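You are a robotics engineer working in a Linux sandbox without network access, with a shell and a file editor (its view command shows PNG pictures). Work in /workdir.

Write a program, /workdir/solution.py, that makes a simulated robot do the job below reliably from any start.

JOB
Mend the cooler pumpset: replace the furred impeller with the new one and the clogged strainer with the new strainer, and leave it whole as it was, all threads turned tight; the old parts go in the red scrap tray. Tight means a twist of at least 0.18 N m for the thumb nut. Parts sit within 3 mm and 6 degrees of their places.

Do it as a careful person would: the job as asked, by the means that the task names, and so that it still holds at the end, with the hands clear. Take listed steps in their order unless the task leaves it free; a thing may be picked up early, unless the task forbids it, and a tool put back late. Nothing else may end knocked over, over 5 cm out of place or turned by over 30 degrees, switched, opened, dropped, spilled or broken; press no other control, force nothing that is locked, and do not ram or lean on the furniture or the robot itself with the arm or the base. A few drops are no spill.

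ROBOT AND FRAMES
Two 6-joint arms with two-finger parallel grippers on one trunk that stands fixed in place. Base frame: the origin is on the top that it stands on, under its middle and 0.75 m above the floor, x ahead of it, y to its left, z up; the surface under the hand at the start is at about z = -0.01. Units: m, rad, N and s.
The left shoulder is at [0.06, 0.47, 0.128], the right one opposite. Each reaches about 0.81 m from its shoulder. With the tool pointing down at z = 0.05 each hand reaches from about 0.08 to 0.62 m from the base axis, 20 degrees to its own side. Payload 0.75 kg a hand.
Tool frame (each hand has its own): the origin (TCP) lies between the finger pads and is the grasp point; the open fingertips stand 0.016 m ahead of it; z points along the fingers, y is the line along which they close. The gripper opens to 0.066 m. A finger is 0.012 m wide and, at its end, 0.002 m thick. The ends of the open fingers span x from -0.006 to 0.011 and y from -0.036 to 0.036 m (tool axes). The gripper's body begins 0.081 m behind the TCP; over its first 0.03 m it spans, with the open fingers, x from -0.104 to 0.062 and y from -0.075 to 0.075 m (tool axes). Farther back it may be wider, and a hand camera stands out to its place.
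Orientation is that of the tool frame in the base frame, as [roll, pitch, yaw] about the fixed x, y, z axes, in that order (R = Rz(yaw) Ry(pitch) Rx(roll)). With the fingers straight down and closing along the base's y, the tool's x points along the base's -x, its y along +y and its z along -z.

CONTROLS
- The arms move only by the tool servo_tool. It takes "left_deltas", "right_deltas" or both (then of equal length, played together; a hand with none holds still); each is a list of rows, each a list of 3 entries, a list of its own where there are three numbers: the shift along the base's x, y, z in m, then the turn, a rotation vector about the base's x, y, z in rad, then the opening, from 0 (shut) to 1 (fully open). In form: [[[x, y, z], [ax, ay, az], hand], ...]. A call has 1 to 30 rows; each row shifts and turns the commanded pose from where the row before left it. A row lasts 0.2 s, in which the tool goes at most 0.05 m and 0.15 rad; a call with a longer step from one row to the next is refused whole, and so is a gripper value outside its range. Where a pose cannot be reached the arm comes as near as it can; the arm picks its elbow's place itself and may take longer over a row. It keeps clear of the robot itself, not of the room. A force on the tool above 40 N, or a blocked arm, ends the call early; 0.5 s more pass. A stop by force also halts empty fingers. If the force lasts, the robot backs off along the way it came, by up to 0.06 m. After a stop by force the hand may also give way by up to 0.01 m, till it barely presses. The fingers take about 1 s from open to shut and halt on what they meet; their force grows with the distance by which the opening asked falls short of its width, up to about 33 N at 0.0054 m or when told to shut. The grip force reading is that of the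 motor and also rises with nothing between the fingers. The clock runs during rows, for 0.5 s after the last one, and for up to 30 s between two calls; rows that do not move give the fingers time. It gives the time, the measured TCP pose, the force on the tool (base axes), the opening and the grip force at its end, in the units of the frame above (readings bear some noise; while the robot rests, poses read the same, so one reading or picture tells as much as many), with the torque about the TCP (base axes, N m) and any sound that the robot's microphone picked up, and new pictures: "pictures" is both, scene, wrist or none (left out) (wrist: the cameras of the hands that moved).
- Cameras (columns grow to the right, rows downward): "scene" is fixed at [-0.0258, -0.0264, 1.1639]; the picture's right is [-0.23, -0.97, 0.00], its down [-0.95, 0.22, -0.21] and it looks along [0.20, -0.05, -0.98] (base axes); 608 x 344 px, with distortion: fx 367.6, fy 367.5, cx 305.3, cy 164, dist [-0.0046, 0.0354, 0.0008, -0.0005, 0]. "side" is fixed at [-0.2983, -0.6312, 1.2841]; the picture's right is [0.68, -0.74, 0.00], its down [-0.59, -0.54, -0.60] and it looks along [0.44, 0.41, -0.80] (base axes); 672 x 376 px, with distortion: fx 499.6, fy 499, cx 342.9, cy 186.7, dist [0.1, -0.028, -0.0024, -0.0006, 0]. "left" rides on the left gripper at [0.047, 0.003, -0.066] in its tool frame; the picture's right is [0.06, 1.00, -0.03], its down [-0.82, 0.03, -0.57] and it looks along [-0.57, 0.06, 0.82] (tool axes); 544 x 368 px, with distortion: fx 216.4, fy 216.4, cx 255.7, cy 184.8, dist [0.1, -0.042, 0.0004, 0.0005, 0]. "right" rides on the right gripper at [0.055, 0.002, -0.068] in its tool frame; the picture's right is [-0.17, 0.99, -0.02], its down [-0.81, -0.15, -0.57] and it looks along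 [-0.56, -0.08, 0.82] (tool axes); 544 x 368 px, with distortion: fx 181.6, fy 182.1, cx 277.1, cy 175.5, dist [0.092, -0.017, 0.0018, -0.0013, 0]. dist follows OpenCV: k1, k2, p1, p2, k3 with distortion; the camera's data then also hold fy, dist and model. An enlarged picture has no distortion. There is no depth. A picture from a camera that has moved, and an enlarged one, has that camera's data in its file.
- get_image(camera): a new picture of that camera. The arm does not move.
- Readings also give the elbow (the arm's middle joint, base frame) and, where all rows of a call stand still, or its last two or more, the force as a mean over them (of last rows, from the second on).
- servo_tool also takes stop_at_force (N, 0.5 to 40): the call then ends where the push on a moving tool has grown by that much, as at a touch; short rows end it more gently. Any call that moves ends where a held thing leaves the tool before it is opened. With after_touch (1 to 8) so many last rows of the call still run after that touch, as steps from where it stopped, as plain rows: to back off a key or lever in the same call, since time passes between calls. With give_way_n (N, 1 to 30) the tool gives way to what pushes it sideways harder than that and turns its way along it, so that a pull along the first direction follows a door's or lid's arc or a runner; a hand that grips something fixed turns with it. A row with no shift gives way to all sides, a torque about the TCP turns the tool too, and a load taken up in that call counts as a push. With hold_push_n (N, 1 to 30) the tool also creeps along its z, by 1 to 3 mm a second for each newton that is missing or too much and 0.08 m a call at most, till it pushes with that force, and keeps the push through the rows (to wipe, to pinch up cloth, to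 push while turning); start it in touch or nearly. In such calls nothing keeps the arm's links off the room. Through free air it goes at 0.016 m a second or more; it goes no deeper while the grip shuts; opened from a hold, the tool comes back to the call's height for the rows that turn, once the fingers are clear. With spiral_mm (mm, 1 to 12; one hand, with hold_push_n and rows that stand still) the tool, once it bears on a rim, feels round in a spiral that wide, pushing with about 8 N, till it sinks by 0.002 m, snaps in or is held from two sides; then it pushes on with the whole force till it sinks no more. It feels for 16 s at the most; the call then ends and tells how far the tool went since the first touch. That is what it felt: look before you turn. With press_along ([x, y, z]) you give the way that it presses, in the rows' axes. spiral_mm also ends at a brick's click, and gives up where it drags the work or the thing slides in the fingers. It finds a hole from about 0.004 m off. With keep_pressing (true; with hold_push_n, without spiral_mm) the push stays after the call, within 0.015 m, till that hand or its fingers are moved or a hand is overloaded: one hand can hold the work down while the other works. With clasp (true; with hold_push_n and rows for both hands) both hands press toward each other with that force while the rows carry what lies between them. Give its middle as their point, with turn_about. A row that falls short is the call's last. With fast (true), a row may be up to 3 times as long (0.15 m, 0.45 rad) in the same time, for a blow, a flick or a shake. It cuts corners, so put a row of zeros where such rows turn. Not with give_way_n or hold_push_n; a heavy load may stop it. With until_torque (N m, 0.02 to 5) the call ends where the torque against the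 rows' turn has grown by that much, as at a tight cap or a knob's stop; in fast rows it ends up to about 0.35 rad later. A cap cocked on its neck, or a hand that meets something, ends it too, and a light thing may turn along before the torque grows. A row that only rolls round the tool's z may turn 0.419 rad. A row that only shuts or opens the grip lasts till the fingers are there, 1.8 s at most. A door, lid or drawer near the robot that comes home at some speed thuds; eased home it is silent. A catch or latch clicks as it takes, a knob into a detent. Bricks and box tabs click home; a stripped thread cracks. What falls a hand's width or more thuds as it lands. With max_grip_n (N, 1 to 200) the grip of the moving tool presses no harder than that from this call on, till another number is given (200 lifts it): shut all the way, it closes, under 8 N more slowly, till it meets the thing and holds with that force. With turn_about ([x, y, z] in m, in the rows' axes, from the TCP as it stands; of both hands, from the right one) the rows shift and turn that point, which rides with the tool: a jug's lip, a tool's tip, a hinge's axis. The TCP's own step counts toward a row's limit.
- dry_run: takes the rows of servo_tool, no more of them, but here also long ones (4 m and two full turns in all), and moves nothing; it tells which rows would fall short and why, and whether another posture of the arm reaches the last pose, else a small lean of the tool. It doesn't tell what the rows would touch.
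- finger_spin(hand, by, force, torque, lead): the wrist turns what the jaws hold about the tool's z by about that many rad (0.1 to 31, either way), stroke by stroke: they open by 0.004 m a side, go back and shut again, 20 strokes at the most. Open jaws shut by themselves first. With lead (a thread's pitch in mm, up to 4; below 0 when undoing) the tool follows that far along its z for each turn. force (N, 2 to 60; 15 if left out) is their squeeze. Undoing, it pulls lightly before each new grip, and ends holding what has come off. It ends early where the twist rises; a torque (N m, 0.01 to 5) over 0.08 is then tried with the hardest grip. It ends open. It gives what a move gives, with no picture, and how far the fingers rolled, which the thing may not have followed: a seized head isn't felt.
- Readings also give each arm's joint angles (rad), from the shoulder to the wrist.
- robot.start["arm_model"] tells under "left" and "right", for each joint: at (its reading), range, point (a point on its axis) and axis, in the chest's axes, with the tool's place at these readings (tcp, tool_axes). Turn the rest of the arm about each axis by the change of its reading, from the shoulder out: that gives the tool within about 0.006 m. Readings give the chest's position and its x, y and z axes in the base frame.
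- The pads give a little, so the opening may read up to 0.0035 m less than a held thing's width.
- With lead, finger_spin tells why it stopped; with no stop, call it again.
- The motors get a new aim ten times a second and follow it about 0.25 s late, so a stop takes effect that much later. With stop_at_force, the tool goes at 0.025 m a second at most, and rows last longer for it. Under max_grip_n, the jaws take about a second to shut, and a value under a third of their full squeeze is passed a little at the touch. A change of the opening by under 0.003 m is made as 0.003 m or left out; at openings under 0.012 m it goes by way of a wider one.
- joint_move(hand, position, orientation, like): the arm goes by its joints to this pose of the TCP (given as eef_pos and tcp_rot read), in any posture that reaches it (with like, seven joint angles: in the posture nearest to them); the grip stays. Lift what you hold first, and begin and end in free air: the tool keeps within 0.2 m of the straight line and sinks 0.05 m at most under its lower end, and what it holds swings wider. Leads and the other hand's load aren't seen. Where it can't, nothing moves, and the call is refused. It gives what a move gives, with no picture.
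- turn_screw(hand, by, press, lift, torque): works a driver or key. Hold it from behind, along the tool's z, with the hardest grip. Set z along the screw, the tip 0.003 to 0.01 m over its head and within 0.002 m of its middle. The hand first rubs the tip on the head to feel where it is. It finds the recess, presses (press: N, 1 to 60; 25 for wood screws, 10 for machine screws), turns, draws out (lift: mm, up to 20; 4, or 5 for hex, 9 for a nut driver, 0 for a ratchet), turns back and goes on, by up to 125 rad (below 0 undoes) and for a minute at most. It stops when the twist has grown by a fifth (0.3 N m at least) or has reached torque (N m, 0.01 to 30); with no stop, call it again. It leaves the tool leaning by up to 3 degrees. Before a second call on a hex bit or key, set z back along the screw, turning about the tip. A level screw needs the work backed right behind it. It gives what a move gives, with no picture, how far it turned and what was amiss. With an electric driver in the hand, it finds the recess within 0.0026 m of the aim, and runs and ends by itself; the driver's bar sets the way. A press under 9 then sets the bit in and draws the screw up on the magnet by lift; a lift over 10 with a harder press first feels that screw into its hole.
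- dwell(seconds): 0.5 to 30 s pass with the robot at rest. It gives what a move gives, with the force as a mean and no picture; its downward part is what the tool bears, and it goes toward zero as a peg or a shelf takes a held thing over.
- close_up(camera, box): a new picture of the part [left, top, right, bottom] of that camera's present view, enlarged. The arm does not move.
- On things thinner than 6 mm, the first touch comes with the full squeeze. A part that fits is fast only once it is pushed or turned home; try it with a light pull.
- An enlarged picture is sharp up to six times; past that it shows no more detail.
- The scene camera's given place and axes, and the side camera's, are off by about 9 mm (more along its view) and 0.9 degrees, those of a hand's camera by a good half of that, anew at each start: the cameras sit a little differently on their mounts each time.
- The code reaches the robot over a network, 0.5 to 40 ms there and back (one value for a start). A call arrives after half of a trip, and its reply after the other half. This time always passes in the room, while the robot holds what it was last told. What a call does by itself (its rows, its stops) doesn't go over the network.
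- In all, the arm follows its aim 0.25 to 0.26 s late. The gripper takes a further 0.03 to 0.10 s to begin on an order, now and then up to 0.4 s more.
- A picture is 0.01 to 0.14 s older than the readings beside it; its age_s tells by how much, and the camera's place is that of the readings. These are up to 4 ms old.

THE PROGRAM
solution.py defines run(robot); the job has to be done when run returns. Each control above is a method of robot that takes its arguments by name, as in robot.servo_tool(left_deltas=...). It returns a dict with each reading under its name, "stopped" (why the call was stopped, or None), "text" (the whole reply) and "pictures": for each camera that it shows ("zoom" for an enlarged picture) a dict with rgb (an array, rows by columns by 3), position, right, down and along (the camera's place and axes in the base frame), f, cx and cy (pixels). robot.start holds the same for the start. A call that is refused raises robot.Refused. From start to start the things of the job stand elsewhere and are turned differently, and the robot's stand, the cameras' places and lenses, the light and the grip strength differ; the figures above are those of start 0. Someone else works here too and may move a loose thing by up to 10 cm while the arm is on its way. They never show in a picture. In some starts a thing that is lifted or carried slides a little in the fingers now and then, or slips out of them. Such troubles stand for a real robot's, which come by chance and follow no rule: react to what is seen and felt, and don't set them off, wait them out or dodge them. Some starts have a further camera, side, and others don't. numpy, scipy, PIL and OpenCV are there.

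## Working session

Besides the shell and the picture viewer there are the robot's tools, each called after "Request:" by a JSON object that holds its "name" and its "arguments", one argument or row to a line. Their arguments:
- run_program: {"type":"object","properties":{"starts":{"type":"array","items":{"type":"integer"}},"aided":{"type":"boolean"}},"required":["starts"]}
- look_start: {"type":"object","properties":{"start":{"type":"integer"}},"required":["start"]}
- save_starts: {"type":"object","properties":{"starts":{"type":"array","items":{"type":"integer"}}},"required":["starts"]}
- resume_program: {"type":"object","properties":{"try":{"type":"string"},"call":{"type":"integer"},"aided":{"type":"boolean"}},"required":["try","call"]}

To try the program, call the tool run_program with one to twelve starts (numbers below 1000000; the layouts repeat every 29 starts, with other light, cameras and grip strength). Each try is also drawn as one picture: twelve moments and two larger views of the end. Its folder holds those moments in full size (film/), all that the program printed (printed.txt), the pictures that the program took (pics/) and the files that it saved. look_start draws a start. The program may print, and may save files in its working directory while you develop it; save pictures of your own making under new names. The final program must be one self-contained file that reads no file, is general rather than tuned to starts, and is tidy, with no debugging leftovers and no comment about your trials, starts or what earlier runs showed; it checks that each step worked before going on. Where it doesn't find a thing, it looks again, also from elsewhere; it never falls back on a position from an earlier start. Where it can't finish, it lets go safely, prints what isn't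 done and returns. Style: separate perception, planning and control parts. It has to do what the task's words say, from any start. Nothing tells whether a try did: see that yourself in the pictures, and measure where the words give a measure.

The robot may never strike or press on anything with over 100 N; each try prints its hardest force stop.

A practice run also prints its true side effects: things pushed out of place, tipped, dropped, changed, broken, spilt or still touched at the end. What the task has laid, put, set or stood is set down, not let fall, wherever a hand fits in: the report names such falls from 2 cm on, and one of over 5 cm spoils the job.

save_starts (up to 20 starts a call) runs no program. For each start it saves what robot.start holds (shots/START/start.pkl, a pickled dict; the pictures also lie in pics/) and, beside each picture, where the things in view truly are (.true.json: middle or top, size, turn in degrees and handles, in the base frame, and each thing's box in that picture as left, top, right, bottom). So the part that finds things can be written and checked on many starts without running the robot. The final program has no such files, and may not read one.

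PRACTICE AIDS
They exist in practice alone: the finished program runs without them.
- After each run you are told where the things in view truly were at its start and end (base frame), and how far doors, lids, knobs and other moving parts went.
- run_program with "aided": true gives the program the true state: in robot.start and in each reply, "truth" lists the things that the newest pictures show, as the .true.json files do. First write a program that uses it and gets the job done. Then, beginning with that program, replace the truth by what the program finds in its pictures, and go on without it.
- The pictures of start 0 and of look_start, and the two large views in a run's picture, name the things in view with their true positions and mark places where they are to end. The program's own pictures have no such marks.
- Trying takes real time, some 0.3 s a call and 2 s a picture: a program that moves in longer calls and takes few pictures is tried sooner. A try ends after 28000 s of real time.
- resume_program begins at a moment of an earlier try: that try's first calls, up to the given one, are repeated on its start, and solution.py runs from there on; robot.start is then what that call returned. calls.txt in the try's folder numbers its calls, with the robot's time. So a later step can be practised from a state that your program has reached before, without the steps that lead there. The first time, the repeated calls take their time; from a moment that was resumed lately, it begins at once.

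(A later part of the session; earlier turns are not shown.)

```bash
cd /workdir && cat src/d_view.py src/e_table.py
```

```text
# ======================================================================================
# Perception: pictures and the fitting of shapes to their edges
# ======================================================================================

def camera_pose(picture):
    axes = np.array([picture["right"], picture["down"], picture["along"]], float).T
    return pose(picture["position"], Rotation.from_matrix(axes).as_matrix())


def lens_matrix(picture):
    return np.array([[picture["f"], 0, picture["cx"]],
                     [0, picture.get("fy", picture["f"]), picture["cy"]], [0, 0, 1]])


def zoom_box(picture, camera, points, margin=0.0):
    """The part of a camera's view that shows these points."""
    local = apply(inverse(camera), points)
    local[:, 2] = np.maximum(local[:, 2], np.linalg.norm(local[:, :2], axis=1) / 1.4)
    pixels = cv2.projectPoints(local, np.zeros(3), np.zeros(3), lens_matrix(picture),
                               np.array(picture.get("dist", np.zeros(5)), float))[0][:, 0]
    size = np.array(picture["rgb"].shape[1::-1])
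    extent = np.ptp(pixels, axis=0) + 2 * margin * picture["f"] / np.median(local[:, 2])
    half = size * np.clip((extent / size).max(), 1 / 6, 0.95) / 2
    middle = np.clip((pixels.min(0) + pixels.max(0)) / 2, half, size - half)
    return [int(round(value)) for value in (*(middle - half), *(middle + half))]


def sample(image, pixels):
    pixels = np.asarray(pixels, np.float32)
    count = pixels.size // 2
    rows = np.zeros((count // 256 + 1, 256, 2), np.float32)
    rows.reshape(-1, 2)[:count] = pixels.reshape(-1, 2).clip(-9, 9999)
    values = cv2.remap(image, rows, None, cv2.INTER_LINEAR, borderMode=cv2.BORDER_CONSTANT)
    return values.reshape((-1,) + image.shape[2:])[:count].reshape(pixels.shape[:-1] + image.shape[2:])


class View:
    """An undistorted picture, its camera's pose and what is known to stand in the way."""

    def __init__(self, picture, camera=None):
        self.lens = lens_matrix(picture)
        self.rgb = np.ascontiguousarray(picture["rgb"], np.uint8)
        if picture.get("dist") is not None:
            self.rgb = cv2.undistort(self.rgb, self.lens, np.array(picture["dist"], float))
        self.camera = camera_pose(picture) if camera is None else camera
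        self.size = np.array(self.rgb.shape[1::-1])
        self.free = np.zeros(self.rgb.shape[:2], np.uint8)
        self.free[3:-3, 3:-3] = 255
        self.obstacles = []
        tone = np.log(cv2.GaussianBlur(self.rgb.astype(np.float32), (0, 0), 0.9) + 60)
        red, green, blue = cv2.split(tone)
        tone = cv2.merge([(red + green + blue) / 3, 1.5 * (red - green), 0.75 * (red + green) - 1.5 * blue])
        dx, dy = cv2.Sobel(tone, -1, 1, 0, scale=1 / 8), cv2.Sobel(tone, -1, 0, 1, scale=1 / 8)
        self.tensor = cv2.merge([(dx * dx - dy * dy).sum(2), 2 * (dx * dy).sum(2), (dx * dx + dy * dy).sum(2)])
        self.grain = max(float(np.sqrt(np.percentile(self.tensor[::3, ::3, 2], 30))), 0.0015)

    def project(self, points):
        local = apply(inverse(self.camera), points)
        return (local @ self.lens.T)[..., :2] / np.maximum(local[..., 2:], 1e-3)

    def rays(self, pixels):
        pixels = np.asarray(pixels, float)
        lifted = np.concatenate([pixels, np.ones_like(pixels[..., :1])], -1)
        return lifted @ np.linalg.inv(self.lens).T @ self.camera[:3, :3].T

    def on_level(self, pixels, z):
        rays = self.rays(pixels)
        return self.camera[:3, 3] + rays * (z - self.camera[2, 3]) / rays[..., 2:]

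    def shows(self, points):
        seen = sample(self.free, self.project(points)) > 250
        for shape, frame in self.obstacles:
            local = inverse(frame)
            seen &= ~shape.blocks(apply(local, points), apply(local, self.camera[:3, 3]), grow=0.8)
        return seen

    def outline(self, shape, frame):
        """Visible edge points in the shape's frame, with their pixels and normals."""
        points, tangents, seen = shape.edges(apply(inverse(frame), self.camera[:3, 3]))
        seen &= self.shows(apply(frame, points))
        pixels = self.project(apply(frame, points[seen]))
        along = self.project(apply(frame, points[seen] + 1e-4 * tangents[seen])) - pixels
        along /= np.maximum(np.linalg.norm(along, axis=1, keepdims=True), 1e-9)
        return points[seen], pixels, along[:, ::-1] * [1, -1], seen

    def contrast(self, tensor, normal_x, normal_y):
        """How much the colour changes across an edge with this normal, less than along it."""
        aligned = tensor[..., 0] * (normal_x ** 2 - normal_y ** 2) + tensor[..., 1] * 2 * normal_x * normal_y
        return np.sqrt(np.maximum(2 * aligned - tensor[..., 2], 0))

    def belief(self, contrast):
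        """Contrast as a trust, from 0 to 1, that it is an edge and not grain."""
        return contrast ** 2 / (contrast ** 2 + (2.5 * self.grain + 0.004) ** 2)

    def crossings(self, pixels, normals, reach):
        """Offsets and trust of the edges met along each normal within so many pixels."""
        steps = np.arange(-reach, reach + 0.1, 0.5)
        tensor = sample(self.tensor, pixels[:, None] + steps[:, None] * normals[:, None])
        profile = self.contrast(tensor, normals[:, :1], normals[:, 1:])
        profile = cv2.GaussianBlur(profile, (5, 1), 1.0)
        before, here, after = profile[:, :-2], profile[:, 1:-1], profile[:, 2:]
        peak = (here > before) & (here >= after)
        fine = 0.25 * (after - before) / np.maximum(2 * here - before - after, 1e-9)
        return steps[1:-1] + np.where(peak, fine, 0), np.where(peak, self.belief(here), 0)


class Fit:
    """A fitted pose, the share of its edges that the picture bears out, and their number."""

    def __init__(self, frame, support=0.0, count=0):
        self.frame, self.support, self.count = frame, support, count

    def score(self):
        return self.support * self.count / (self.count + 20)


def pixel_slopes(view, frame, points, normals):
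    """Motion of edge pixels along their normals for a shift and turn in the shape's axes."""
    relative = inverse(view.camera) @ frame
    local = apply(relative, points)
    scaled = normals * [view.lens[0, 0], view.lens[1, 1]] / local[:, 2:]
    by_shift = np.c_[scaled, -(scaled * local[:, :2]).sum(1) / local[:, 2]] @ relative[:3, :3]
    return np.c_[by_shift, np.cross(points, by_shift)]


def pull_of_edges(offsets, trust, moved, blur):
    """Where the nearby edges draw each sample, and how firmly."""
    miss = offsets - moved[:, None]
    weights = trust * np.exp(-0.5 * (miss / blur) ** 2)
    total = weights.sum(1)
    return (weights * miss).sum(1) / (total + 1e-9), total / (total + 0.25)


def refine(view, shape, frame, blur=4.0, prior=None, spread=(0.02,) * 3 + (0.1,) * 3):
    """Draw a pose onto the edges; spread says how far it is likely to lie from the prior."""
    prior = frame if prior is None else prior
    stiffness = np.diag(1 / np.square(spread))
    while True:
        points, pixels, normals, _ = view.outline(shape, frame)
        if len(points) < 12:
            return Fit(frame)
        offsets, trust = view.crossings(pixels, normals, np.ceil(2.5 * blur + 2))
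        for _ in range(6):
            moved = ((view.project(apply(frame, points)) - pixels) * normals).sum(1)
            miss, weight = pull_of_edges(offsets, trust, moved, blur)
            slopes = pixel_slopes(view, frame, points, normals)
            weighted = slopes.T * weight / (2 * blur) ** 2
            step = np.linalg.solve(weighted @ slopes + stiffness, weighted @ miss - stiffness @ offset(prior, frame))
            frame = frame @ nudged(np.eye(4), step)
        if blur <= 0.8:
            break
        blur = max(0.8, blur * 0.6)
    moved = ((view.project(apply(frame, points)) - pixels) * normals).sum(1)
    support = (trust * np.exp(-0.5 * ((offsets - moved[:, None]) / 1.0) ** 2)).max(1)
    return Fit(frame, float(support.mean()), len(points))


def slide(view, shape, frame, reach, count=3):
    """The best places, with scores, for a shape that is slid by up to reach (m) across the view."""
    depth = apply(inverse(view.camera), frame[:3, 3])[2]
    _, pixels, normals, _ = view.outline(shape, frame)
    if len(pixels) < 12:
        return []
    if not hasattr(view, "layers"):
        view.layers = []
        for angle in np.arange(12) * np.pi / 12:
            layer = view.belief(view.contrast(view.tensor, np.cos(angle), np.sin(angle)))
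            layer = cv2.GaussianBlur(cv2.dilate(layer.astype(np.float32), np.ones((3, 3))), (0, 0), 1.5)
            view.layers.append((layer - 0.5 * cv2.GaussianBlur(layer, (0, 0), 8))[::2, ::2])
    span = int(np.clip(reach * view.lens[0, 0] / depth / 2, 2, 150))
    layers = [np.pad(layer, span + 1) for layer in view.layers]
    votes = np.zeros((2 * span + 1,) * 2, np.float32)
    bins = np.round(np.arctan2(normals[:, 1], normals[:, 0]) * 12 / np.pi).astype(int) % 12
    for (column, row), k in zip(np.round(pixels / 2).astype(int) + 1, bins):
        votes += layers[k][row:row + 2 * span + 1, column:column + 2 * span + 1]
    rows, columns = np.nonzero(votes == cv2.dilate(votes, np.ones((5, 5))))
    found = []
    for k in np.argsort(-votes[rows, columns])[:count]:
        pixel = view.project(frame[:3, 3]) + 2 * (np.array([columns[k], rows[k]]) - span)
        place = view.camera[:3, 3] + depth * view.rays(pixel)
        found.append((votes[rows[k], columns[k]] / (len(pixels) + 20), pose(place, frame[:3, :3])))
    return found


def search(view, shape, guesses, reach, spread, keep=8):
    """The best fit of a shape from several guessed poses, each slid across the view."""
    found = [hit for guess in guesses for hit in slide(view, shape, guess, reach)]
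    found.sort(key=lambda hit: -hit[0])
    fits = [refine(view, shape, frame, 4.0, spread=spread) for _, frame in found[:keep]]
    return max(fits, key=Fit.score, default=Fit(guesses[0]))


# ======================================================================================
# Perception: the table from above, and the things on it
# ======================================================================================

TABLE = -0.006
TRAY_RIM = 0.029
CELL = 0.003
GRID = np.dstack(np.meshgrid(np.arange(-0.06, 0.70, CELL), np.arange(-0.63, 0.63, CELL), indexing="ij"))
UPRIGHT = (0.03, 0.03, 0.008, 0.03, 0.03, 0.3)


def cell_of(points):
    cells = np.round((np.asarray(points)[..., :2] - GRID[0, 0]) / CELL).astype(int)
    return tuple(np.moveaxis(np.clip(cells, 0, np.array(GRID.shape[:2]) - 1), -1, 0))


def distance_from(point):
    return np.hypot(GRID[..., 0] - point[0], GRID[..., 1] - point[1])


def depth_in(mask):
    """How far each cell lies inside a mask."""
    return cv2.distanceTransform(mask.astype(np.uint8), cv2.DIST_L2, 5).clip(0, 1000) * CELL


def rectangle(frame, half_x, half_y):
    local = np.abs((GRID - frame[:2, 3]) @ frame[:2, :2])
    return (local[..., 0] < half_x) & (local[..., 1] < half_y)


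def smooth(layer, width):
    return cv2.GaussianBlur(layer.astype(np.float32), (0, 0), width / CELL)


class TopView:
    """Pictures laid flat on the table's grid, with their colours told against the table's own."""

    def __init__(self, views, height=0.0):
        self.seen = np.zeros(GRID.shape[:2], bool)
        rgb = np.zeros(GRID.shape[:2] + (3,), np.float32)
        points = np.dstack([GRID, np.full(GRID.shape[:2], TABLE + height)])
        for view in views:
            rays = points - view.camera[:3, 3]
            shown = (rays @ view.camera[:3, 2] > 0.03) & (np.linalg.norm(rays, axis=2) < -3 * rays[..., 2])
            shown &= view.shows(points.reshape(-1, 3)).reshape(shown.shape)
            rgb[shown] = sample(cv2.GaussianBlur(view.rgb, (0, 0), 0.8), view.project(points))[shown]
            self.seen |= shown
        red, green, blue = cv2.split(np.log(rgb + 15))
        self.tint = np.dstack([(red + green + blue) / 3, red - green, green - blue])
        if self.seen.sum() > 500:
            self.tint -= self._background()
        self.tint[~self.seen] = 0

    def _background(self):
        x, y = GRID[..., 0] - 0.3, GRID[..., 1]
        terms = np.dstack([np.ones_like(x), x, y, x * x, x * y, y * y])
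        known, tint = terms[self.seen][::7], self.tint[self.seen][::7]
        grey = np.exp(-(tint[:, 1:] ** 2).sum(1) / 0.3 ** 2)
        scatter = np.array([0.2, 0.05, 0.05])
        likeness = [grey * np.exp(-(((tint - one) / scatter) ** 2).sum(1)) for one in tint[::len(tint) // 60]]
        weight = max(likeness, key=np.sum)
        for _ in range(8):
            normal = known.T * weight @ known + np.diag([1e-9] + [3e-4 * weight.sum()] * 5)
            factors = np.linalg.solve(normal, known.T * weight @ tint)
            weight = np.exp(-(((tint - known @ factors) / scatter) ** 2).sum(1))
        return terms @ factors

    def cluttered(self):
        """Cells that do not show bare table."""
        tint = smooth(self.tint, CELL)
        relief = np.hypot(*np.gradient(tint[..., 0]))
        odd = (np.hypot(tint[..., 1], tint[..., 2]) > 0.12) | (tint[..., 0] > 0.3) | (relief > 0.05)
        odd = ndimage.binary_fill_holes(ndimage.binary_closing(odd & (depth_in(self.seen) > 0.01), iterations=2))
        return ndimage.binary_opening(odd)

    def leaflet(self):
        """Cells that a large, light thing covers."""
        light = (self.tint[..., 0] > 0.25) & (np.hypot(self.tint[..., 1], self.tint[..., 2]) < 0.3)
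        labels, _ = ndimage.label(ndimage.binary_opening(light & (GRID[..., 0] > 0.05)))
        large = np.bincount(labels.ravel()) * CELL ** 2 > 0.007
        grown = depth_in(~large[labels] | (labels == 0)) < 0.06
        return depth_in(ndimage.binary_fill_holes(grown)) > 0.05

    def red(self):
        tint = smooth(self.tint, CELL / 2)
        return (tint[..., 1] > 0.25) & (tint[..., 1] > 1.15 * tint[..., 2])

    def spots(self, colour, radius, count, allowed=True):
        """The middles of the patches of about this radius that stand out most in this colour."""
        match = np.clip(self.tint @ colour, 0, 1.2) * allowed
        score = smooth(match, 0.6 * radius) - smooth(match, 1.4 * radius)
        peaks = np.argwhere((score == ndimage.maximum_filter(score, int(2 * radius / CELL))) & (score > 0.025))
        peaks = sorted(map(tuple, peaks), key=lambda cell: -score[cell])
        return [np.r_[GRID[cell], TABLE] for cell in peaks[:count]]


class Tray:
    """The scrap tray: a rectangle whose frame lies on the table with x along its longer side."""

    def __init__(self, frame, size):
        self.frame, self.size = frame, size

    @staticmethod
    def find(top):
        labels, count = ndimage.label(ndimage.binary_opening(ndimage.binary_fill_holes(top.red()), iterations=3))
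        if not count:
            return None
        cells = GRID[labels == np.bincount(labels.ravel())[1:].argmax() + 1]
        middle, size, angle = cv2.minAreaRect(cells.astype(np.float32))
        if min(size) < 0.11 or max(size) > 0.3 or len(cells) * CELL ** 2 < 0.75 * size[0] * size[1]:
            return None
        turn = angle * DEG + (size[0] < size[1]) * np.pi / 2
        return Tray(pose([*middle, TABLE]) @ spin(turn), np.array([max(size), min(size)]) - 0.006)

    def follow(self, top):
        """Fit the tray to another view; returns how far it has moved."""
        evidence = np.where(top.red(), 1.0, -0.7 * top.seen).astype(np.float32)
        steps = np.arange(-55, 56) * CELL
        window = np.dstack(np.meshgrid(steps, steps, indexing="ij"))
        reluctance = 600 * np.minimum(distance_from(self.frame[:3, 3]), 0.1)
        options = []
        for turn in np.arange(-45, 46, 3) * DEG:
            axes = (self.frame @ spin(turn))[:3, :3]
            inside = (np.abs(window @ axes[:2, :2]) < self.size / 2).all(2).astype(np.float32)
            score = smooth(cv2.filter2D(evidence, -1, inside, borderType=cv2.BORDER_CONSTANT), CELL)
            score -= reluctance + 60 * abs(turn)
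            cell = np.unravel_index(score.argmax(), score.shape)
            options.append((score[cell] / inside.sum(), pose([*GRID[cell], TABLE], axes)))
        share, frame = max(options, key=lambda option: option[0])
        if share < 0.1:
            raise Trouble("the scrap tray is out of sight")
        moved, self.frame = gap(self.frame, frame), frame
        return length(moved[:3]) + 0.06 * length(moved[3:])


def find_pump(view, place):
    """The whole pumpset near a place on the table: its fit and its scale."""
    shape = pump_shape(1.0, [part for part in pumpset(1.0).values() if part.mounted])
    eye = view.camera[:3, 3]
    guesses = [pose(eye + (place - eye) / scale) @ up(RIM_HEIGHT * MM) @ spin(yaw * DEG)
               for scale in (0.92, 0.98, 1.04, 1.10, 1.16) for yaw in range(-90, 90, 6)]
    fit = search(view, shape, guesses, 0.07, (0.1, 0.1, 0.1, 0.015, 0.015, 0.1), keep=4)
    foot = apply(fit.frame, [0, 0, -RIM_HEIGHT * MM])
    scale = (TABLE - eye[2]) / (foot[2] - eye[2])
    fit.frame = pose(eye + (foot - eye) * scale) @ up(RIM_HEIGHT * MM * scale) @ spin(yaw_of(fit.frame))
    return fit, scale


def find_standing(view, part, frame, reach):
    """A part that stands near a frame, however it is turned."""
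    period = 360 // part.kind.symmetry if part.kind.symmetry else 0
    guesses = [frame @ spin(yaw * DEG) for yaw in np.arange(-period / 2, period / 2, 7.5)] or [frame]
    return search(view, part.shape, guesses, reach, UPRIGHT, keep=5)


class SceneCamera:
    def __init__(self, robot):
        self.robot, self.picture = robot, robot.start["pictures"]["scene"]
        self.correction = np.eye(4)

    def map_view(self, points, margin=0.0):
        camera = self.correction @ camera_pose(self.picture)
        reply = self.robot.close_up(camera="scene", box=zoom_box(self.picture, camera, points, margin))
        return View(reply["pictures"]["zoom"], camera)

    def overview(self):
        return [self.map_view(corners(0.33, 0.31, TABLE, TABLE) + [0.33, y, 0]) for y in (-0.28, 0.28)]


class Bench:
    """What is known of the table and the things on it."""

    def __init__(self, robot):
        self.scene = SceneCamera(robot)
        self.pump, self.scale, self.parts = None, 1.0, {}
        self.tray = None
        self.seen = self.clutter = self.leaflet = np.zeros(GRID.shape[:2], bool)

    def survey(self):
        self.views = self.scene.overview()
        top = TopView(self.views)
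        self.seen, self.clutter, self.leaflet = top.seen, top.cluttered(), top.leaflet()
        if self.pump is not None:
            self.leaflet &= distance_from(self.pump[:3, 3]) > 0.13
        self.spot_tray(self.scene)

    def _overview(self, eye):
        return self.views if eye is self.scene else eye.overview()

    def spot_tray(self, eye):
        tray = Tray.find(TopView(self._overview(eye), TRAY_RIM))
        if tray and (self.tray is None or (tray.size > self.tray.size - 0.015).all()):
            self.tray = tray
        return tray is not None

    def spot_pump(self, eye):
        allowed = ~self.leaflet & ~self.tray_cells(0.015)
        for place in TopView(self._overview(eye)).spots(YELLOWISH, 0.08, 4, allowed):
            fit, scale = find_pump(eye.map_view(corners(0.1, 0.1, 0, 0.15) + place), place)
            if fit.support > 0.5 and fit.count > 300 and 0.85 < scale < 1.25:
                self.pump, self.scale, self.parts = fit.frame, scale, pumpset(scale)
                return True
        return False

    def spot_part(self, eye, part):
        allowed = ~self.leaflet & (distance_from(self.pump[:3, 3]) > 0.05)
        for other in self.parts.values():
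            if other is not part and other.frame is not None:
                allowed &= distance_from(other.frame[:3, 3]) > other.kind.radius * other.unit + 0.006
        top = TopView(self._overview(eye), 0.5 * part.kind.height * part.unit)
        places = top.spots(part.colour, part.kind.radius * part.unit, 6, allowed)
        if part.frame is not None:
            places.insert(0, part.frame[:3, 3])
        for place in places:
            guess = pose(place, None if part.frame is None else part.frame[:3, :3])
            view = eye.map_view(corners(part.extent, part.extent, 0, 0.04) + place, 0.015)
            view.obstacles.append((self.stack(), self.pump))
            fit = find_standing(view, part, guess, 0.025)
            if fit.support > 0.58 and fit.count > 60:
                part.frame = fit.frame
                return True
        return False

    def stack(self, without=None):
        return pump_shape(self.scale, [part for part in self.parts.values() if part.mounted and part is not without])

    def tray_cells(self, margin=0.0):
        if self.tray is None:
            return np.zeros(GRID.shape[:2], bool)
        return rectangle(self.tray.frame, *(self.tray.size / 2 + margin))

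    def in_tray(self, part):
        return part.frame is not None and self.tray_cells(-0.015)[cell_of(part.frame[:3, 3])]

    def heights(self, without=None):
        """How high things may stand over each cell."""
        heights = 0.05 * self.clutter
        heights[self.tray_cells(0.015)] = TRAY_RIM
        heights[self.tray_cells(-0.012)] = 0.004
        unit = self.scale * MM
        if self.pump is not None:
            points = apply(inverse(self.pump), np.dstack([GRID, 0 * heights + TABLE])[self.clutter])
            eye = apply(inverse(self.pump), self.views[0].camera[:3, 3])
            heights[self.clutter] = np.where(self.stack().blocks(points, eye, 12), 0.004, heights[self.clutter])
        for part in sorted(self.parts.values(), key=lambda part: part is not without):
            for middle, radius in part.discs(part.frame) if part.frame is not None else ():
                margin, height = (0.03, 0) if part is without else (0.003, part.kind.height * unit + 0.004)
                heights[distance_from(middle) < radius + margin] = height
        layers = [(self.leaflet, np.minimum(0.03 + 3 * depth_in(self.leaflet), 0.28)),
                  (distance_from([0, 0]) < 0.055, 0.04), (distance_from([0, 0]) < 0.03, 1.0),
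                  ((GRID[..., 0] < 0.16) & (np.abs(GRID[..., 1]) > 0.36), 0.08)]
        if self.pump is not None:
            top = max([STUD_TOP] + [part.kind.seat + part.rise + part.kind.height
                                    for part in self.parts.values() if part.mounted and part is not without])
            layers += [(rectangle(self.pump, 60 * unit, 100 * unit), 0.018),
                       (distance_from(self.pump[:3, 3]) < 46 * unit, 33 * unit),
                       (distance_from(self.pump[:3, 3]) < 35 * unit, (RIM_HEIGHT + min(top, 38)) * unit),
                       (rectangle(self.pump, 13 * unit, 63 * unit), (RIM_HEIGHT + top) * unit),
                       (rectangle(self.pump @ pose([35 * unit, 0, 0]), 35 * unit, 9 * unit), RIM_HEIGHT * unit)]
        return np.max([heights] + [cells * height for cells, height in layers], axis=0)
```

```bash
cd /workdir && cat src/f_plan.py dev/trace.py dev/debug.py dev/lib.py
```

```text
# ======================================================================================
# Planning: reach, clearance, grasps, places and routes
# ======================================================================================

class Kinematics:
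    """An arm's joints: swing, lean, elbow bend, forearm roll, wrist pitch and tool roll."""

    def __init__(self, start, side):
        model, joints = start["arm_model"][side], [0, 1, 3, 4, 5, 6]
        points = np.array(list(model["point"]) + [model["tcp"]]) + start["chest position"]
        self.shoulder = points[1]
        self.upper, self.fore, self.hand = (length(points[b] - points[a]) for a, b in ((1, 3), (3, 5), (5, 7)))
        self.span = 0.988 * (self.upper + self.fore)
        zero = np.array(model["at"])[joints] - self.solve(pose(points[7], np.transpose(model["tool_axes"])))
        self.limits = np.array(model["range"])[joints] - zero[:, None]

    def elbow(self, angles):
        return pose(self.shoulder) @ spin(angles[0]) @ pitch(angles[1]) @ up(self.upper) @ pitch(angles[2])

    def forward(self, angles):
        wrist = spin(angles[3]) @ pitch(angles[4]) @ spin(angles[5])
        return self.elbow(angles) @ up(self.fore) @ wrist @ up(self.hand)

    def wrist(self, tool):
        """From the shoulder to the wrist."""
        return tool[:3, 3] - self.hand * tool[:3, 2] - self.shoulder

    def solve(self, tool):
        x, y, z = self.wrist(tool)
        cosine = (x * x + y * y + z * z - self.upper ** 2 - self.fore ** 2) / (2 * self.upper * self.fore)
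        bend = np.arccos(np.clip(cosine, -1, 1))
        lean = np.arctan2(np.hypot(x, y), z) - np.arctan2(np.sin(bend), self.upper / self.fore + np.cos(bend))
        arm = [np.arctan2(y, x), lean, bend]
        turn = self.elbow(arm)[:3, :3].T @ tool[:3, :3]
        return np.r_[arm, np.arctan2(turn[1, 2], turn[0, 2]), tilt_of(turn), np.arctan2(turn[2, 1], -turn[2, 0])]

    def jacobian(self, angles, point=(0, 0, 0)):
        here = self.forward(angles) @ pose(point)
        return np.array([gap(here, self.forward(angles + step) @ pose(point)) for step in 1e-5 * np.eye(6)]).T / 1e-5

    def spare(self, tool):
        """How much farther (m) the arm could reach; below zero if a joint is near its end."""
        angles = self.solve(tool)
        room = np.minimum(angles - self.limits[:, 0], self.limits[:, 1] - angles)
        if room.min() < 0.05 or room[5] < 0.3 or angles[4] < 0.5:
            return -1.0
        return self.span - length(self.wrist(tool))

    def eased(self, tool):
        """The pose, leaning outward just as far as the arm needs to reach it."""
        outward = tool[:3, 3] - self.shoulder
        step = np.array([0, 0, 0, outward[1], -outward[0], 0]) * 0.005 / length(outward[:2])
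        for _ in range(200):
            if length(self.wrist(tool)) < self.span and self.solve(tool)[4] < self.limits[4, 1] - 0.04:
                break
            tool = nudged(tool, step)
        return tool

    def between(self, start, end, shares):
        """Poses along a straight line, turning the way round that the wrist allows."""
        (lean_a, yaw_a), (lean_b, yaw_b) = lean_and_yaw(start), lean_and_yaw(end)
        change = self.solve(end) - self.solve(start)
        turn = change[0] - change[5] + wrap(yaw_b - yaw_a - change[0] + change[5])
        return [self.eased(pose(start[:3, 3] + share * (end[:3, 3] - start[:3, 3]),
                                rot(lean_a + share * (lean_b - lean_a))) @ spin(yaw_a + share * turn) @ DOWN)
                for share in shares]


def lean_and_yaw(tool):
    axis = np.array([tool[1, 2], -tool[0, 2], 0])
    lean = axis * np.arctan2(length(axis), -tool[2, 2]) / max(length(axis), 1e-9)
    return lean, yaw_of(pose(axes=rot(-lean)) @ tool @ DOWN)


def hand_points():
    """Points (m) on the open fingers, and on the gripper's body and camera."""
    rims = [(-2, 9, 36, 16), (-8, 12, 43, 0), (-16, 17, 55, -25), (-25, 20, 70, -50)]
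    fingers = [(x, y, z) for back, front, half, z in rims for x in (back, front) for y in (-half, 0, half)]
    body = [(x, y, z) for x in (-104, -76, -48, -20, 8, 35, 62) for y in range(-75, 76, 25) for z in (-81, -125)]
    camera = [(x, y, z) for x, z in ((45, -52), (80, -72), (95, -100)) for y in (-25, 25)]
    return np.array(fingers) * MM, np.array(body + camera) * MM


class Obstacles:
    """Distances to whatever stands on the table, from a map of its heights."""

    LEVEL = 0.006
    FINGERS, BODY = hand_points()

    def __init__(self, heights):
        flat = np.array([np.minimum(depth_in(heights <= z), 0.06) for z in np.arange(0, 0.38, self.LEVEL)])
        self.field = flat.copy()
        for rise in range(1, 10):
            self.field[rise:] = np.minimum(self.field[rise:], np.hypot(flat[:-rise], (rise - 0.5) * self.LEVEL))

    def distance(self, points):
        levels = np.clip(np.round((points[:, 2] - TABLE) / self.LEVEL).astype(int), 0, len(self.field) - 1)
        return float(self.field[(levels,) + cell_of(points)].min())

    def clearance(self, model, tool, fingers=True, load=None):
        """The room round an arm; its fingers, being better placed than the rest, need less."""
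        wrist, elbow = model.shoulder + model.wrist(tool), model.elbow(model.solve(tool))[:3, 3]
        links = np.vstack([np.linspace(elbow, wrist, 9), np.linspace(wrist, apply(tool, [0, 0, -0.125]), 4)])
        body = apply(tool, self.BODY)
        room = [self.distance(body), body[:, 2].min() - TABLE, 2 * (self.distance(links) - 0.035)]
        if fingers:
            room.append(2.5 * self.distance(apply(tool, self.FINGERS)))
        if load is not None:
            room.append(1.5 * self.distance(apply(tool, load)))
        return min(room)


def grasp_of(part, yaw, slant=0.0):
    """The tool's pose in a part's frame, with the pads on its gripping cylinder."""
    pad = np.array([0.0 if part.kind is NUT and not slant else 0.0025, 0, 0.008])
    return spin(yaw) @ up(part.kind.shoulder * part.unit + 0.012) @ pitch(slant) @ DOWN @ pose(-pad)


class Place(NamedTuple):
    frame: np.ndarray
    where: str          # "pump", "table" or "tray"
    cost: float = 0.0


class Carry(NamedTuple):
    cost: float
    hand: object
    grasp: np.ndarray
    target: Place


def pose_cost(hand, place, grasp, obstacles):
    """How awkward it is to hold a part at a place; infinite if it can't be done."""
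    tool = place.frame @ grasp
    spare = min(hand.model.spare(hand.expect(tool)), hand.model.spare(hand.expect(up(0.025) @ tool)))
    if spare < 0:
        return np.inf
    room = obstacles.clearance(hand.model, tool, fingers=place.where == "table")
    if room < 0.004:
        return np.inf
    return place.cost + (max(0.04 - room, 0) / 0.009) ** 2 + (max(0.02 - spare, 0) / 0.012) ** 2


def plan_delivery(hand, part, grasp, targets, obstacles, cost=0.0, best=Carry(np.inf, None, None, None)):
    """The best target for a part that is held in this way, unless a better plan is known."""
    for target in targets:
        total = cost + 0.1 * abs(yaw_of(target.frame @ grasp @ DOWN))
        if target.where == "pump":
            askew = (target.frame @ grasp)[:3, 1] @ targets[0].frame[:3, 0]
            total += askew ** 2 * (4 if part.kind.ears else 1)
        if total + target.cost < best.cost:
            total += pose_cost(hand, target, grasp, obstacles)
            best = Carry(total, hand, grasp, target) if total < best.cost else best
    return best


def plan_carry(hands, part, source, targets, obstacles):
    """The best hand, grasp and target for taking a part from one place to another."""
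    best = Carry(np.inf, None, None, None)
    for slant in np.array([0, -12, 12, -24, 24, -36, 36]) * DEG:
        for hand in hands:
            for yaw in np.arange(24) * 15 * DEG:
                grasp = grasp_of(part, yaw, slant)
                cost = (slant / (15 * DEG)) ** 2 + pose_cost(hand, source, grasp, obstacles)
                if cost < best.cost:
                    best = plan_delivery(hand, part, grasp, targets, obstacles, cost, best)
    return best


def parking_places(free, part, near, hands, count=6):
    """Places on the bare table, close to a point, that all these hands reach."""
    room = depth_in(free) - max(part.extent, 0.03)
    cost = np.where(room > 0.012, (np.maximum(0.05 - room, 0) / 0.015) ** 2, np.inf) + distance_from(near) / 0.1
    for hand in hands:
        radius = distance_from(hand.model.shoulder - hand.shift)
        cost += (np.maximum(np.abs(radius - 0.39) - 0.11, 0) / 0.03) ** 2
    places = []
    while len(places) < count and np.isfinite(cost.min()):
        cell = np.unravel_index(cost.argmin(), cost.shape)
        places.append(Place(pose([*GRID[cell], TABLE]), "table", cost[cell]))
        cost[distance_from(GRID[cell]) < 0.05] = np.inf
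    if not places:
        raise Trouble(f"there is no free place for the {part.name}")
    return [place._replace(frame=place.frame @ spin(yaw * DEG)) for place in places for yaw in range(0, 360, 45)]


def tray_room(tray, part, frame, others):
    """The least gap from a part to the tray's walls and to other discs, all in the tray's frame."""
    gaps = []
    for middle, radius in part.discs(frame):
        gaps.append((tray.size / 2 - 0.008 - np.abs(middle[:2])).min() - radius)
        gaps += [length((middle - other)[:2]) - radius - size for other, size in others]
    return min(gaps)


def tray_places(tray, part, others):
    """Places in the tray; a part with ears lies aslant and leaves a corner free."""
    frames = []
    for x, y in ((1, 1), (1, -1), (-1, 1), (-1, -1)):
        if part.kind.ears:
            middle = pose([*(tray.size * [-0.08 * x, -0.07 * y]), 0.004])
            frames += [middle @ spin((x * y * 52 + turn) * DEG) for turn in (0, 180)]
        else:
            middles = [pose([*((tray.size / 2 - 0.008 - part.extent - margin * MM) * [x, y]), 0.004])
                       for margin in range(6, 30, 2)]
            middle = max(middles, key=lambda frame: tray_room(tray, part, frame, others))
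            frames += [middle @ spin(turn * DEG) for turn in range(0, 360, 45)]
    return [Place(tray.frame @ frame, "tray", max(0.015 - tray_room(tray, part, frame, others), 0) / 0.002)
            for frame in frames]


def plan_route(model, start, end, obstacles, load):
    """Poses to pass between two others: up, across as low as is safe, and down."""
    best, lowest = (-np.inf, None), max(start[2, 3], end[2, 3])
    for height in np.arange(lowest, max(lowest, 0.30) + 0.01, 0.02):
        first, last = (up(height - frame[2, 3]) @ frame for frame in (start, end))
        for turning in ([], [pose(first[:3, 3], last[:3, :3])], [pose(last[:3, 3], first[:3, :3])]):
            route = [first] + turning + [last]
            if any(abs(model.solve(frame)[5]) > 2.8 for frame in turning):
                continue
            room = min(obstacles.clearance(model, tool, load=load) for a, b in zip(route, route[1:])
                       for tool in model.between(a, b, np.linspace(0.04, 0.96, 16)))
            if room > 0.035:
                return route + [end]
            if room - 0.003 > best[0]:
                best = (room, route + [end])
            if not turning and height < 0.24:
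                break
    return best[1]


# development harness: logging, overlays, checkpoints
import traceback,sys,os
cv2.setNumThreads(1)
LOG=open('log.txt','w');REC=[None];VIEWS=[]
def log(*a): print(f'[{REC[0].calls} {REC[0].t:.0f}]',*a,file=LOG,flush=True)
def flush_views(keep=0):
    while len(VIEWS)>keep:
        v=VIEWS.pop(0);im=v.rgb.copy();txt=v.tag
        for k,(sc,px) in enumerate(v.best.values()):
            for x,y in np.round(px).astype(int):
                if 0<=x<im.shape[1] and 0<=y<im.shape[0]:im[y,x]=[(0,255,0),(255,0,255),(0,255,255)][k%3]
            txt+=' %.2f'%sc[1]
        cv2.putText(im,f'{v.n} {txt}',(3,14),0,.45,(255,255,0));cv2.imwrite(f'v{v.n:04d}.jpg',im[...,::-1],[1,92])
_vi=View.__init__
def vi(s,*a,**k):
    _vi(s,*a,**k);s.n=REC[0].calls;s.best={};s.tag='/'.join([f.name for f in traceback.extract_stack() if f.name not in('vi','_close_up','view','map_view','w','<lambda>','<listcomp>')][-3:]);flush_views();VIEWS.append(s)
View.__init__=vi
_refine=refine
def refine(view,shape,*a,**k):
    f=_refine(view,shape,*a,**k)
    if f.count and f.score()>view.best.get(id(shape),[(-1,)])[0][0]: view.best[id(shape)]=((f.score(),f.support),view.outline(shape,f.frame)[1])
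    return f
def sups(): return ' '.join('%.2f'%b[0][1] for b in VIEWS[-1].best.values()) if VIEWS else ''
def hook(cls,name,after):
    f=getattr(cls,name)
    def w(s,*a,**k):
        r=f(s,*a,**k);log(name,after(s,r,*a,**k));return r
    setattr(cls,name,w)
def rel(s):
    h=s.hand;T=inverse(h.pump@h.held.seat())@h.tool@h.hold;n=h.held.kind.symmetry
    return f'rel {T[:3,3]*1e3} tilt {T[:2,2]/DEG} yaw {wrap(yaw_of(T)/DEG,360/n) if n else 0:.1f}' if length(T[:3,3])<.08 else ''
hook(Worker,'watch_held',lambda s,r,*a:f'{sups()} hold {s.hand.hold[:3,3]*1e3} {s.hand.hold[:2,2]/DEG} {rel(s)}')
hook(Worker,'watch_mounted',lambda s,r,p,*a:f'{sups()} rise {p.rise:.2f} {fmt(offset(s.hand.pump@p.seat(p.rise),r))} tool {apply(inverse(r),s.hand.tool[:3,3])*1e3} {(inverse(s.hand.pump)@s.hand.tool)[:2,2]/DEG} w {s.hand.width}')
hook(Worker,'watch_standing',lambda s,r,p,f,*a:f'{sups()} {fmt(gap(f,r))} map {p.frame[:3,3]*1e3}')
hook(Worker,'gauge_scale',lambda s,r:f'{s.bench.scale:.4f} -> {r:.4f}')
hook(Worker,'close_on',lambda s,r,p,*a:f'{s.hand.width*1e3:.1f} of {p.kind.grip*p.unit*1e3:.1f} hold {s.hand.hold[:3,3]*1e3} {s.hand.hold[:2,2]/DEG}')
hook(Hand,'register',lambda s,r,*a:f'{s.side} {s.shift*1e3} {rotvec(s.droop)/DEG}')
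hook(Hand,'calibrate',lambda s,r:f'{sups()} {s.mount[:3,3]*1e3}')
hook(Arm,'feed',lambda s,r,g,*a,**k:f'left {r*1e3:.1f} F {s.force} err {fmt(s.error(g))}')
hook(Arm,'roll',lambda s,r,*a,**k:f'{s.angles[5]:.3f} cmd {s.command[5]:.3f} twist {s.twist:.2f} {r}')
hook(Bench,'spot_part',lambda s,r,e,p:f'{p.name} {r} {sups()} {p.frame[:3,3]*1e3 if p.frame is not None else None}')
hook(Job,'plan',lambda s,r,p,w:f'{p.name} {r.hand.side} cost {r.cost:.1f} slant {np.arcsin(r.grasp[2,0])/DEG:.0f} to {r.target.where} {r.target.frame[:2,3]} yaw {yaw_of(r.target.frame@r.grasp@DOWN)/DEG:.0f}')
class Saver(pickle.Pickler):
    def persistent_id(s,o): return 'robot' if isinstance(o,Recorder) else None
class Loader(pickle.Unpickler):
    def persistent_load(s,p): return REC[0]
    def find_class(s,m,n): return globals()[n] if m==__name__ else super().find_class(m,n)
Kind.__reduce_ex__=lambda s,p:(kind_named,(s.build.__name__[4:].upper(),))
def kind_named(n): return globals()[n]
View.__getstate__=lambda s:dict(camera=s.camera)
def checkpoint(job,k):
    import types
    m=types.ModuleType(__name__);vars(m).update(globals());sys.modules[__name__]=m
    Saver(open(f'ck{k}.pkl','wb')).dump((job,REC[0].calls))
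RESUME=None
def run(robot):
    REC[0]=robot=Recorder(robot);first=0
    if RESUME: first=RESUME[1];job,robot.calls=Loader(open(f'/workdir/runs/{RESUME[0]}/ck{first}.pkl','rb')).load()
    else: job=Job(robot)
    try:
        for k,(text,action,*a) in list(enumerate(job.steps()))[first:]:
            checkpoint(job,k);log('=====',k,text);action(*a)
        print('ALL DONE')
    except Exception as e:
        log(traceback.format_exc());print('FAILED',k,text,repr(e))
    finally: flush_views();pickle.dump(robot.trace,open('trace.pkl','wb'));log('cpu',time.process_time())
import pickle, time, zlib
np.set_printoptions(precision=2,suppress=True,linewidth=200)
def fmt(g): return np.r_[g[:3]*1e3,g[3:]/DEG]
NPIC=[0]
def dump(view,items,text):
    im=view.rgb.copy()
    for k,(sh,T) in enumerate(items):
        for p in view.outline(sh,T)[1]:
            x,y=np.round(p).astype(int);im[y,x]=[(0,255,0),(255,0,255),(0,255,255)][k%3]
    NPIC[0]+=1;cv2.putText(im,f'{NPIC[0]} {text}',(3,14),0,.45,(255,255,0));cv2.imwrite(f'v{NPIC[0]:03d}.png',im[...,::-1])
def extra(o): return [l for l in o['text'].split('\n') if not l.startswith(('left_','right_','chest','t:','right joints allow','left joints allow'))]
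class Recorder:
    def __init__(s,robot,calls=0): s.robot=robot;s.start=robot.start;s.Refused=robot.Refused;s.calls=calls;s.truth=robot.start.get('truth',[]);s.trace=[];s.t=0
    def __getattr__(s,name):
        f=getattr(s.robot,name)
        def call(**k):
            r=f(**k);s.calls+=1;s.t=r.get('t',s.t)
            if r.get('pictures'): s.pic=list(r['pictures'].values())[0];s.truth=r.get('truth',[])
            s.trace.append((s.calls,name,k,{a:b for a,b in r.items() if a not in('pictures','truth')}))
            if name!='close_up':
                e=[l for l in extra(r) if l and not l.startswith('stops so far')]
                if e: log('   !!',name,[l[:230] for l in e])
            return r
        return call
import glob,pickle,sys,os
for f in sorted(glob.glob('/workdir/src/[a-z]_*.py')): exec(compile(open(f).read(),f,'exec'))
from plot import grid,panel
np.set_printoptions(precision=2,suppress=True,linewidth=200)
def draw(view,items,text='',z=1,crop=None):
    im=cv2.resize(view.rgb,None,fx=z,fy=z,interpolation=cv2.INTER_CUBIC);allp=[]
    for k,(sh,T) in enumerate(items):
        px=view.outline(sh,T)[1];allp.append(px)
        for p in px:
            x,y=np.round((p+.5)*z-.5).astype(int);im[y:y+1+(z>1.5),x:x+1+(z>1.5)]=[(0,255,0),(255,0,255),(0,255,255)][k%3]
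    if crop:
        P=np.vstack(allp);c=((P.min(0)+P.max(0))/2*z).astype(int) if len(P) else np.array(im.shape[1::-1])//2
        x=max(0,min(c[0]-crop[0]//2,im.shape[1]-crop[0]));y=max(0,min(c[1]-crop[1]//2,im.shape[0]-crop[1]));im=im[y:y+crop[1],x:x+crop[0]].copy()
    cv2.putText(im,text,(3,14),0,.45,(255,255,0));return im
def fmt(g): return np.r_[g[:3]*1e3,g[3:]/DEG]
def bundle(obs,D,free,blurs=(4,3,2,2,1.5,1,1,.8,.8),sig=3.):
    """obs: dicts view,model,T,key(start) ; D holds dims plus (key,name) per-start entries"""
    D0=dict(D)
    def mk(o,D):
        d={k:v for k,v in D.items() if isinstance(k,str)};d.update({k[1]:v for k,v in D.items() if not isinstance(k,str) and k[0]==o['key']})
        return o['model'](d,Shape(o['scale']))
    for blur in blurs:
      for rep in range(2):
        n=len(free);H=np.eye(n)/sig**2;g=np.array([D0[k]-D[k] for k in free])/sig**2;back=[]
        for o in obs:
            v,T=o['view'],o['T'];sh=mk(o,D);P,px,nr,seen=v.outline(sh,T)
            off,tr=v.crossings(px,nr,np.ceil(2.5*blur+2));miss,w=pull_of_edges(off,tr,np.zeros(len(P)),blur)
            o['sup']=(tr*np.exp(-.5*off**2)).max(1).mean();w=w/blur**2
            A=pixel_slopes(v,T,P,nr);B=np.zeros((len(P),n));eye=apply(inverse(T),v.camera[:3,3])
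            for i,k in enumerate(free):
                if not isinstance(k,str) and k[0]!=o['key']:continue
                d=dict(D);d[k]+=1e-3;s2=mk(o,d);s2.cylinders=[];s2.boxes=[];Q=s2.edges(eye)[0]
                if len(Q)==len(seen):B[:,i]=((Q[seen]-P)*A[:,:3]).sum(1)/1e-3
            K=np.diag(1/np.square(o.get('spread',[.02]*3+[.05]*3)));o.setdefault('prior',T)
            Ai=np.linalg.inv(A.T*w@A+K);AB=A.T*w@B;ga=A.T*w@miss-K@offset(o['prior'],T)
            H+=B.T*w@B-AB.T@Ai@AB;g+=B.T*w@miss-AB.T@Ai@ga;back.append((Ai,AB,ga))
        x=np.linalg.solve(H,g)
        for k,dx in zip(free,x):D[k]+=dx
        for o,(Ai,AB,ga) in zip(obs,back):o['T']=o['T']@nudged(np.eye(4),Ai@(ga-AB@x))
    return dict(zip(free,np.sqrt(np.diag(np.linalg.inv(H)))))
```

```bash
cd /workdir && cut -c1-210 runs/012_start3/log.txt | tail -75
```

```text
[84 133] roll -2.696 cmd -2.712 twist -0.05 False
[87 136] feed left 5.9 F [ -4.8  -9.9 -20.4] err [ 1.6   1.1   5.9   0.67 -1.16  0.06]
[89 137] watch_mounted 0.64 0.74 rise 5.01 [0.76 0.19 0.   0.39 0.16 0.02] tool [-2.16 -1.45 47.88] [-2.55 -0.45] w 0.0238
[91 142] roll 2.701 cmd 2.688 twist -0.01 False
[96 147] close_on 24.0 of 24.4 hold [ 0.62 -0.54 45.47] [-0.01  0.3 ]
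[97 151] roll -2.700 cmd -2.714 twist -0.07 False
[101 154] feed left -1.4 F [-3.9 -6.9 -7.5] err [ 0.7   1.6  -1.4   0.62 -0.38 -0.06]
[103 155] watch_mounted 0.62 0.74 rise 16.37 [ 0.26 -1.4   0.    2.01 -0.93  0.01] tool [ 0.09  0.2  46.02] [-1.23 -0.15] w 0.024
[105 158] feed left 1.0 F [-4.9 -8.5 -7.5] err [ 0.2   1.9   1.    0.45 -0.44 -0.  ]
[107 159] watch_held 0.68 hold [ 2.36 -0.1  45.92] [-3.27  0.15] rel [-1.11 -4.73 32.99] tilt [-0.65 -1.06] yaw 0.0
[110 170] watch_held 0.63 hold [ 2.26 -0.11 46.55] [-3.49  0.09] 
[119 179] feed left 15.6 F [ 0.3  1.5 10.9] err [ -0.99  -0.66 -15.56  -0.11  -0.03  -0.06]
[123 183] watch_standing 0.56 [-1.75  0.83 -0.08 -0.34 -0.01  1.62] map [ 185.17 -192.71   -6.6 ]
[123 183] ===== 2 take off the left nut
[129 196] watch_mounted 0.69 0.63 rise -0.02 [-0.44 -0.32 -0.   -0.4   0.56  0.05] tool [-11.72  -3.6   94.89] [ 1.66 -1.16] w 0.033
[131 198] watch_mounted 0.68 0.63 rise -0.23 [-0.38 -0.36  0.   -0.42  0.63  0.01] tool [ 3.34  3.04 70.71] [ 0.11 -0.14] w 0.033
[133 202] roll 2.692 cmd 2.699 twist 0.02 False
[139 208] close_on 23.3 of 24.4 hold [-0.64 -2.97 45.29] [1.06 0.65]
[140 212] roll -2.703 cmd -2.699 twist -0.06 False
[141 212] watch_mounted 0.69 0.69 rise 1.54 [-0.06 -0.64  0.   -0.51  0.02 -0.01] tool [-0.26  0.68 43.59] [ 1.1  -2.49] w 0.0233
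[143 217] roll 2.690 cmd 2.701 twist 0.03 False
[149 223] close_on 23.8 of 24.4 hold [-0.8   0.17 45.05] [0.22 0.09]
[150 227] roll -2.694 cmd -2.695 twist -0.04 False
[151 227] watch_mounted 0.68 0.69 rise 2.08 [-0.08 -0.51 -0.   -0.47  0.11  0.  ] tool [-0.35  0.04 44.59] [ 0.81 -1.45] w 0.0238
[153 232] roll 2.696 cmd 2.705 twist 0.01 False
[157 237] close_on 23.8 of 24.4 hold [-1.8   0.12 44.12] [ 0.36 -0.22]
[158 240] roll -2.698 cmd -2.699 twist -0.09 False
[159 240] watch_mounted 0.70 0.67 rise 2.98 [-0.13 -0.55  0.   -0.69  0.17  0.  ] tool [-0.58 -0.93 43.76] [ 1.11 -1.52] w 0.0238
[161 245] roll 2.693 cmd 2.701 twist 0.04 False
[164 249] close_on 24.0 of 24.4 hold [-0.93  0.04 46.37] [ 0.36 -0.14]
[165 252] roll -2.704 cmd -2.697 twist -0.02 False
[166 252] watch_mounted 0.71 0.69 rise 3.66 [ 0.56 -0.34  0.   -0.65  0.58  0.  ] tool [-0.38 -0.14 46.21] [ 0.85 -1.58] w 0.024
[168 258] roll 2.697 cmd 2.703 twist 0.00 False
[172 262] close_on 23.8 of 24.4 hold [ 0.11  0.49 42.31] [-0.2 -0.2]
[173 265] roll -2.696 cmd -2.691 twist -0.09 False
[175 267] feed left 9.1 F [  4.5 -10.6   0. ] err [0.1  0.1  9.1  0.19 0.55 0.21]
[177 268] watch_mounted 0.68 0.66 rise 4.49 [ 0.61 -0.35 -0.   -0.52  0.75  0.01] tool [-0.49  0.68 41.89] [ 1.99 -1.87] w 0.0238
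[179 273] roll 2.699 cmd 2.709 twist 0.03 False
[184 279] close_on 23.8 of 24.4 hold [-1.43  1.19 45.15] [0.53 0.02]
[185 282] roll -2.707 cmd -2.698 twist -0.04 False
[187 284] feed left 10.4 F [-0.8  1.6 -6.7] err [ 0.2   0.6  10.4   0.02  0.63  0.2 ]
[189 285] watch_mounted 0.68 0.71 rise 5.34 [ 0.9  -0.71  0.   -0.79 -0.01 -0.02] tool [-0.42  0.36 45.13] [ 2.2  -2.27] w 0.0238
[191 290] roll 2.692 cmd 2.702 twist 0.03 False
[196 296] close_on 23.8 of 24.4 hold [ 0.16  0.6  45.83] [-0.09 -0.08]
[197 299] roll -2.704 cmd -2.696 twist -0.08 False
[199 301] feed left 9.9 F [-0.3  2.  -5.4] err [-0.2   0.8   9.9   0.05  0.4   0.14]
[201 302] watch_mounted 0.68 0.68 rise 5.01 [ 0.89 -0.57  0.   -0.4   0.61 -0.01] tool [-0.3   1.2  46.23] [ 1.57 -1.45] w 0.0238
[203 307] roll 2.694 cmd 2.704 twist 0.02 False
[207 312] close_on 24.0 of 24.4 hold [-0.92 -0.85 44.88] [ 0.34 -0.25]
[208 315] roll -2.695 cmd -2.694 twist -0.03 False
[210 317] feed left 8.4 F [-0.7  5.1 -7.2] err [0.2  2.3  8.4  0.48 0.57 0.44]
[212 318] watch_mounted 0.69 0.75 rise 6.27 [0.68 0.13 0.   6.4  0.26 0.01] tool [-0.55  0.84 44.46] [ 2.2  -2.45] w 0.0238
[214 323] roll 2.693 cmd 2.706 twist 0.04 False
[218 328] close_on 23.8 of 24.4 hold [-1.4   1.14 45.52] [ 0.39 -0.11]
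[219 331]    !! servo_tool ['stopped in row 15 (left hand): the force on the tool passed its limit at 61 N (the readings are from after the stop); the commanded pose is now the measured one']
[219 331] roll -2.526 cmd -2.526 twist -0.15 True
[220 332] Traceback (most recent call last):
  File "solution.py", line 1746, in run
    checkpoint(job,k);log('=====',k,text);action(*a)
                                          ~~~~~~^^^^
  File "solution.py", line 1618, in remove_nut
    self.workers[hand].unscrew(nut)
    ~~~~~~~~~~~~~~~~~~~~~~~~~~^^^^^
  File "solution.py", line 1493, in unscrew
    hand.feed(up(0.009) @ hand.tool, 0.005, step=0.003, push=8.0)
    ~~~~~~~~~^^^^^^^^^^^^^^^^^^^^^^^^^^^^^^^^^^^^^^^^^^^^^^^^^^^^
  File "solution.py", line 1711, in w
    r=f(s,*a,**k);log(name,after(s,r,*a,**k));return r
  File "solution.py", line 1141, in feed
    stopped = self.send([angles + np.clip(0.02 * rates, -self.SLACK, self.SLACK)], free=False)
  File "solution.py", line 1075, in send
    raise Dropped(f"the {part.name} slipped from the fingers")
<run_path>.Dropped: the left nut slipped from the fingers

[220 332] cpu 17.409275912
```

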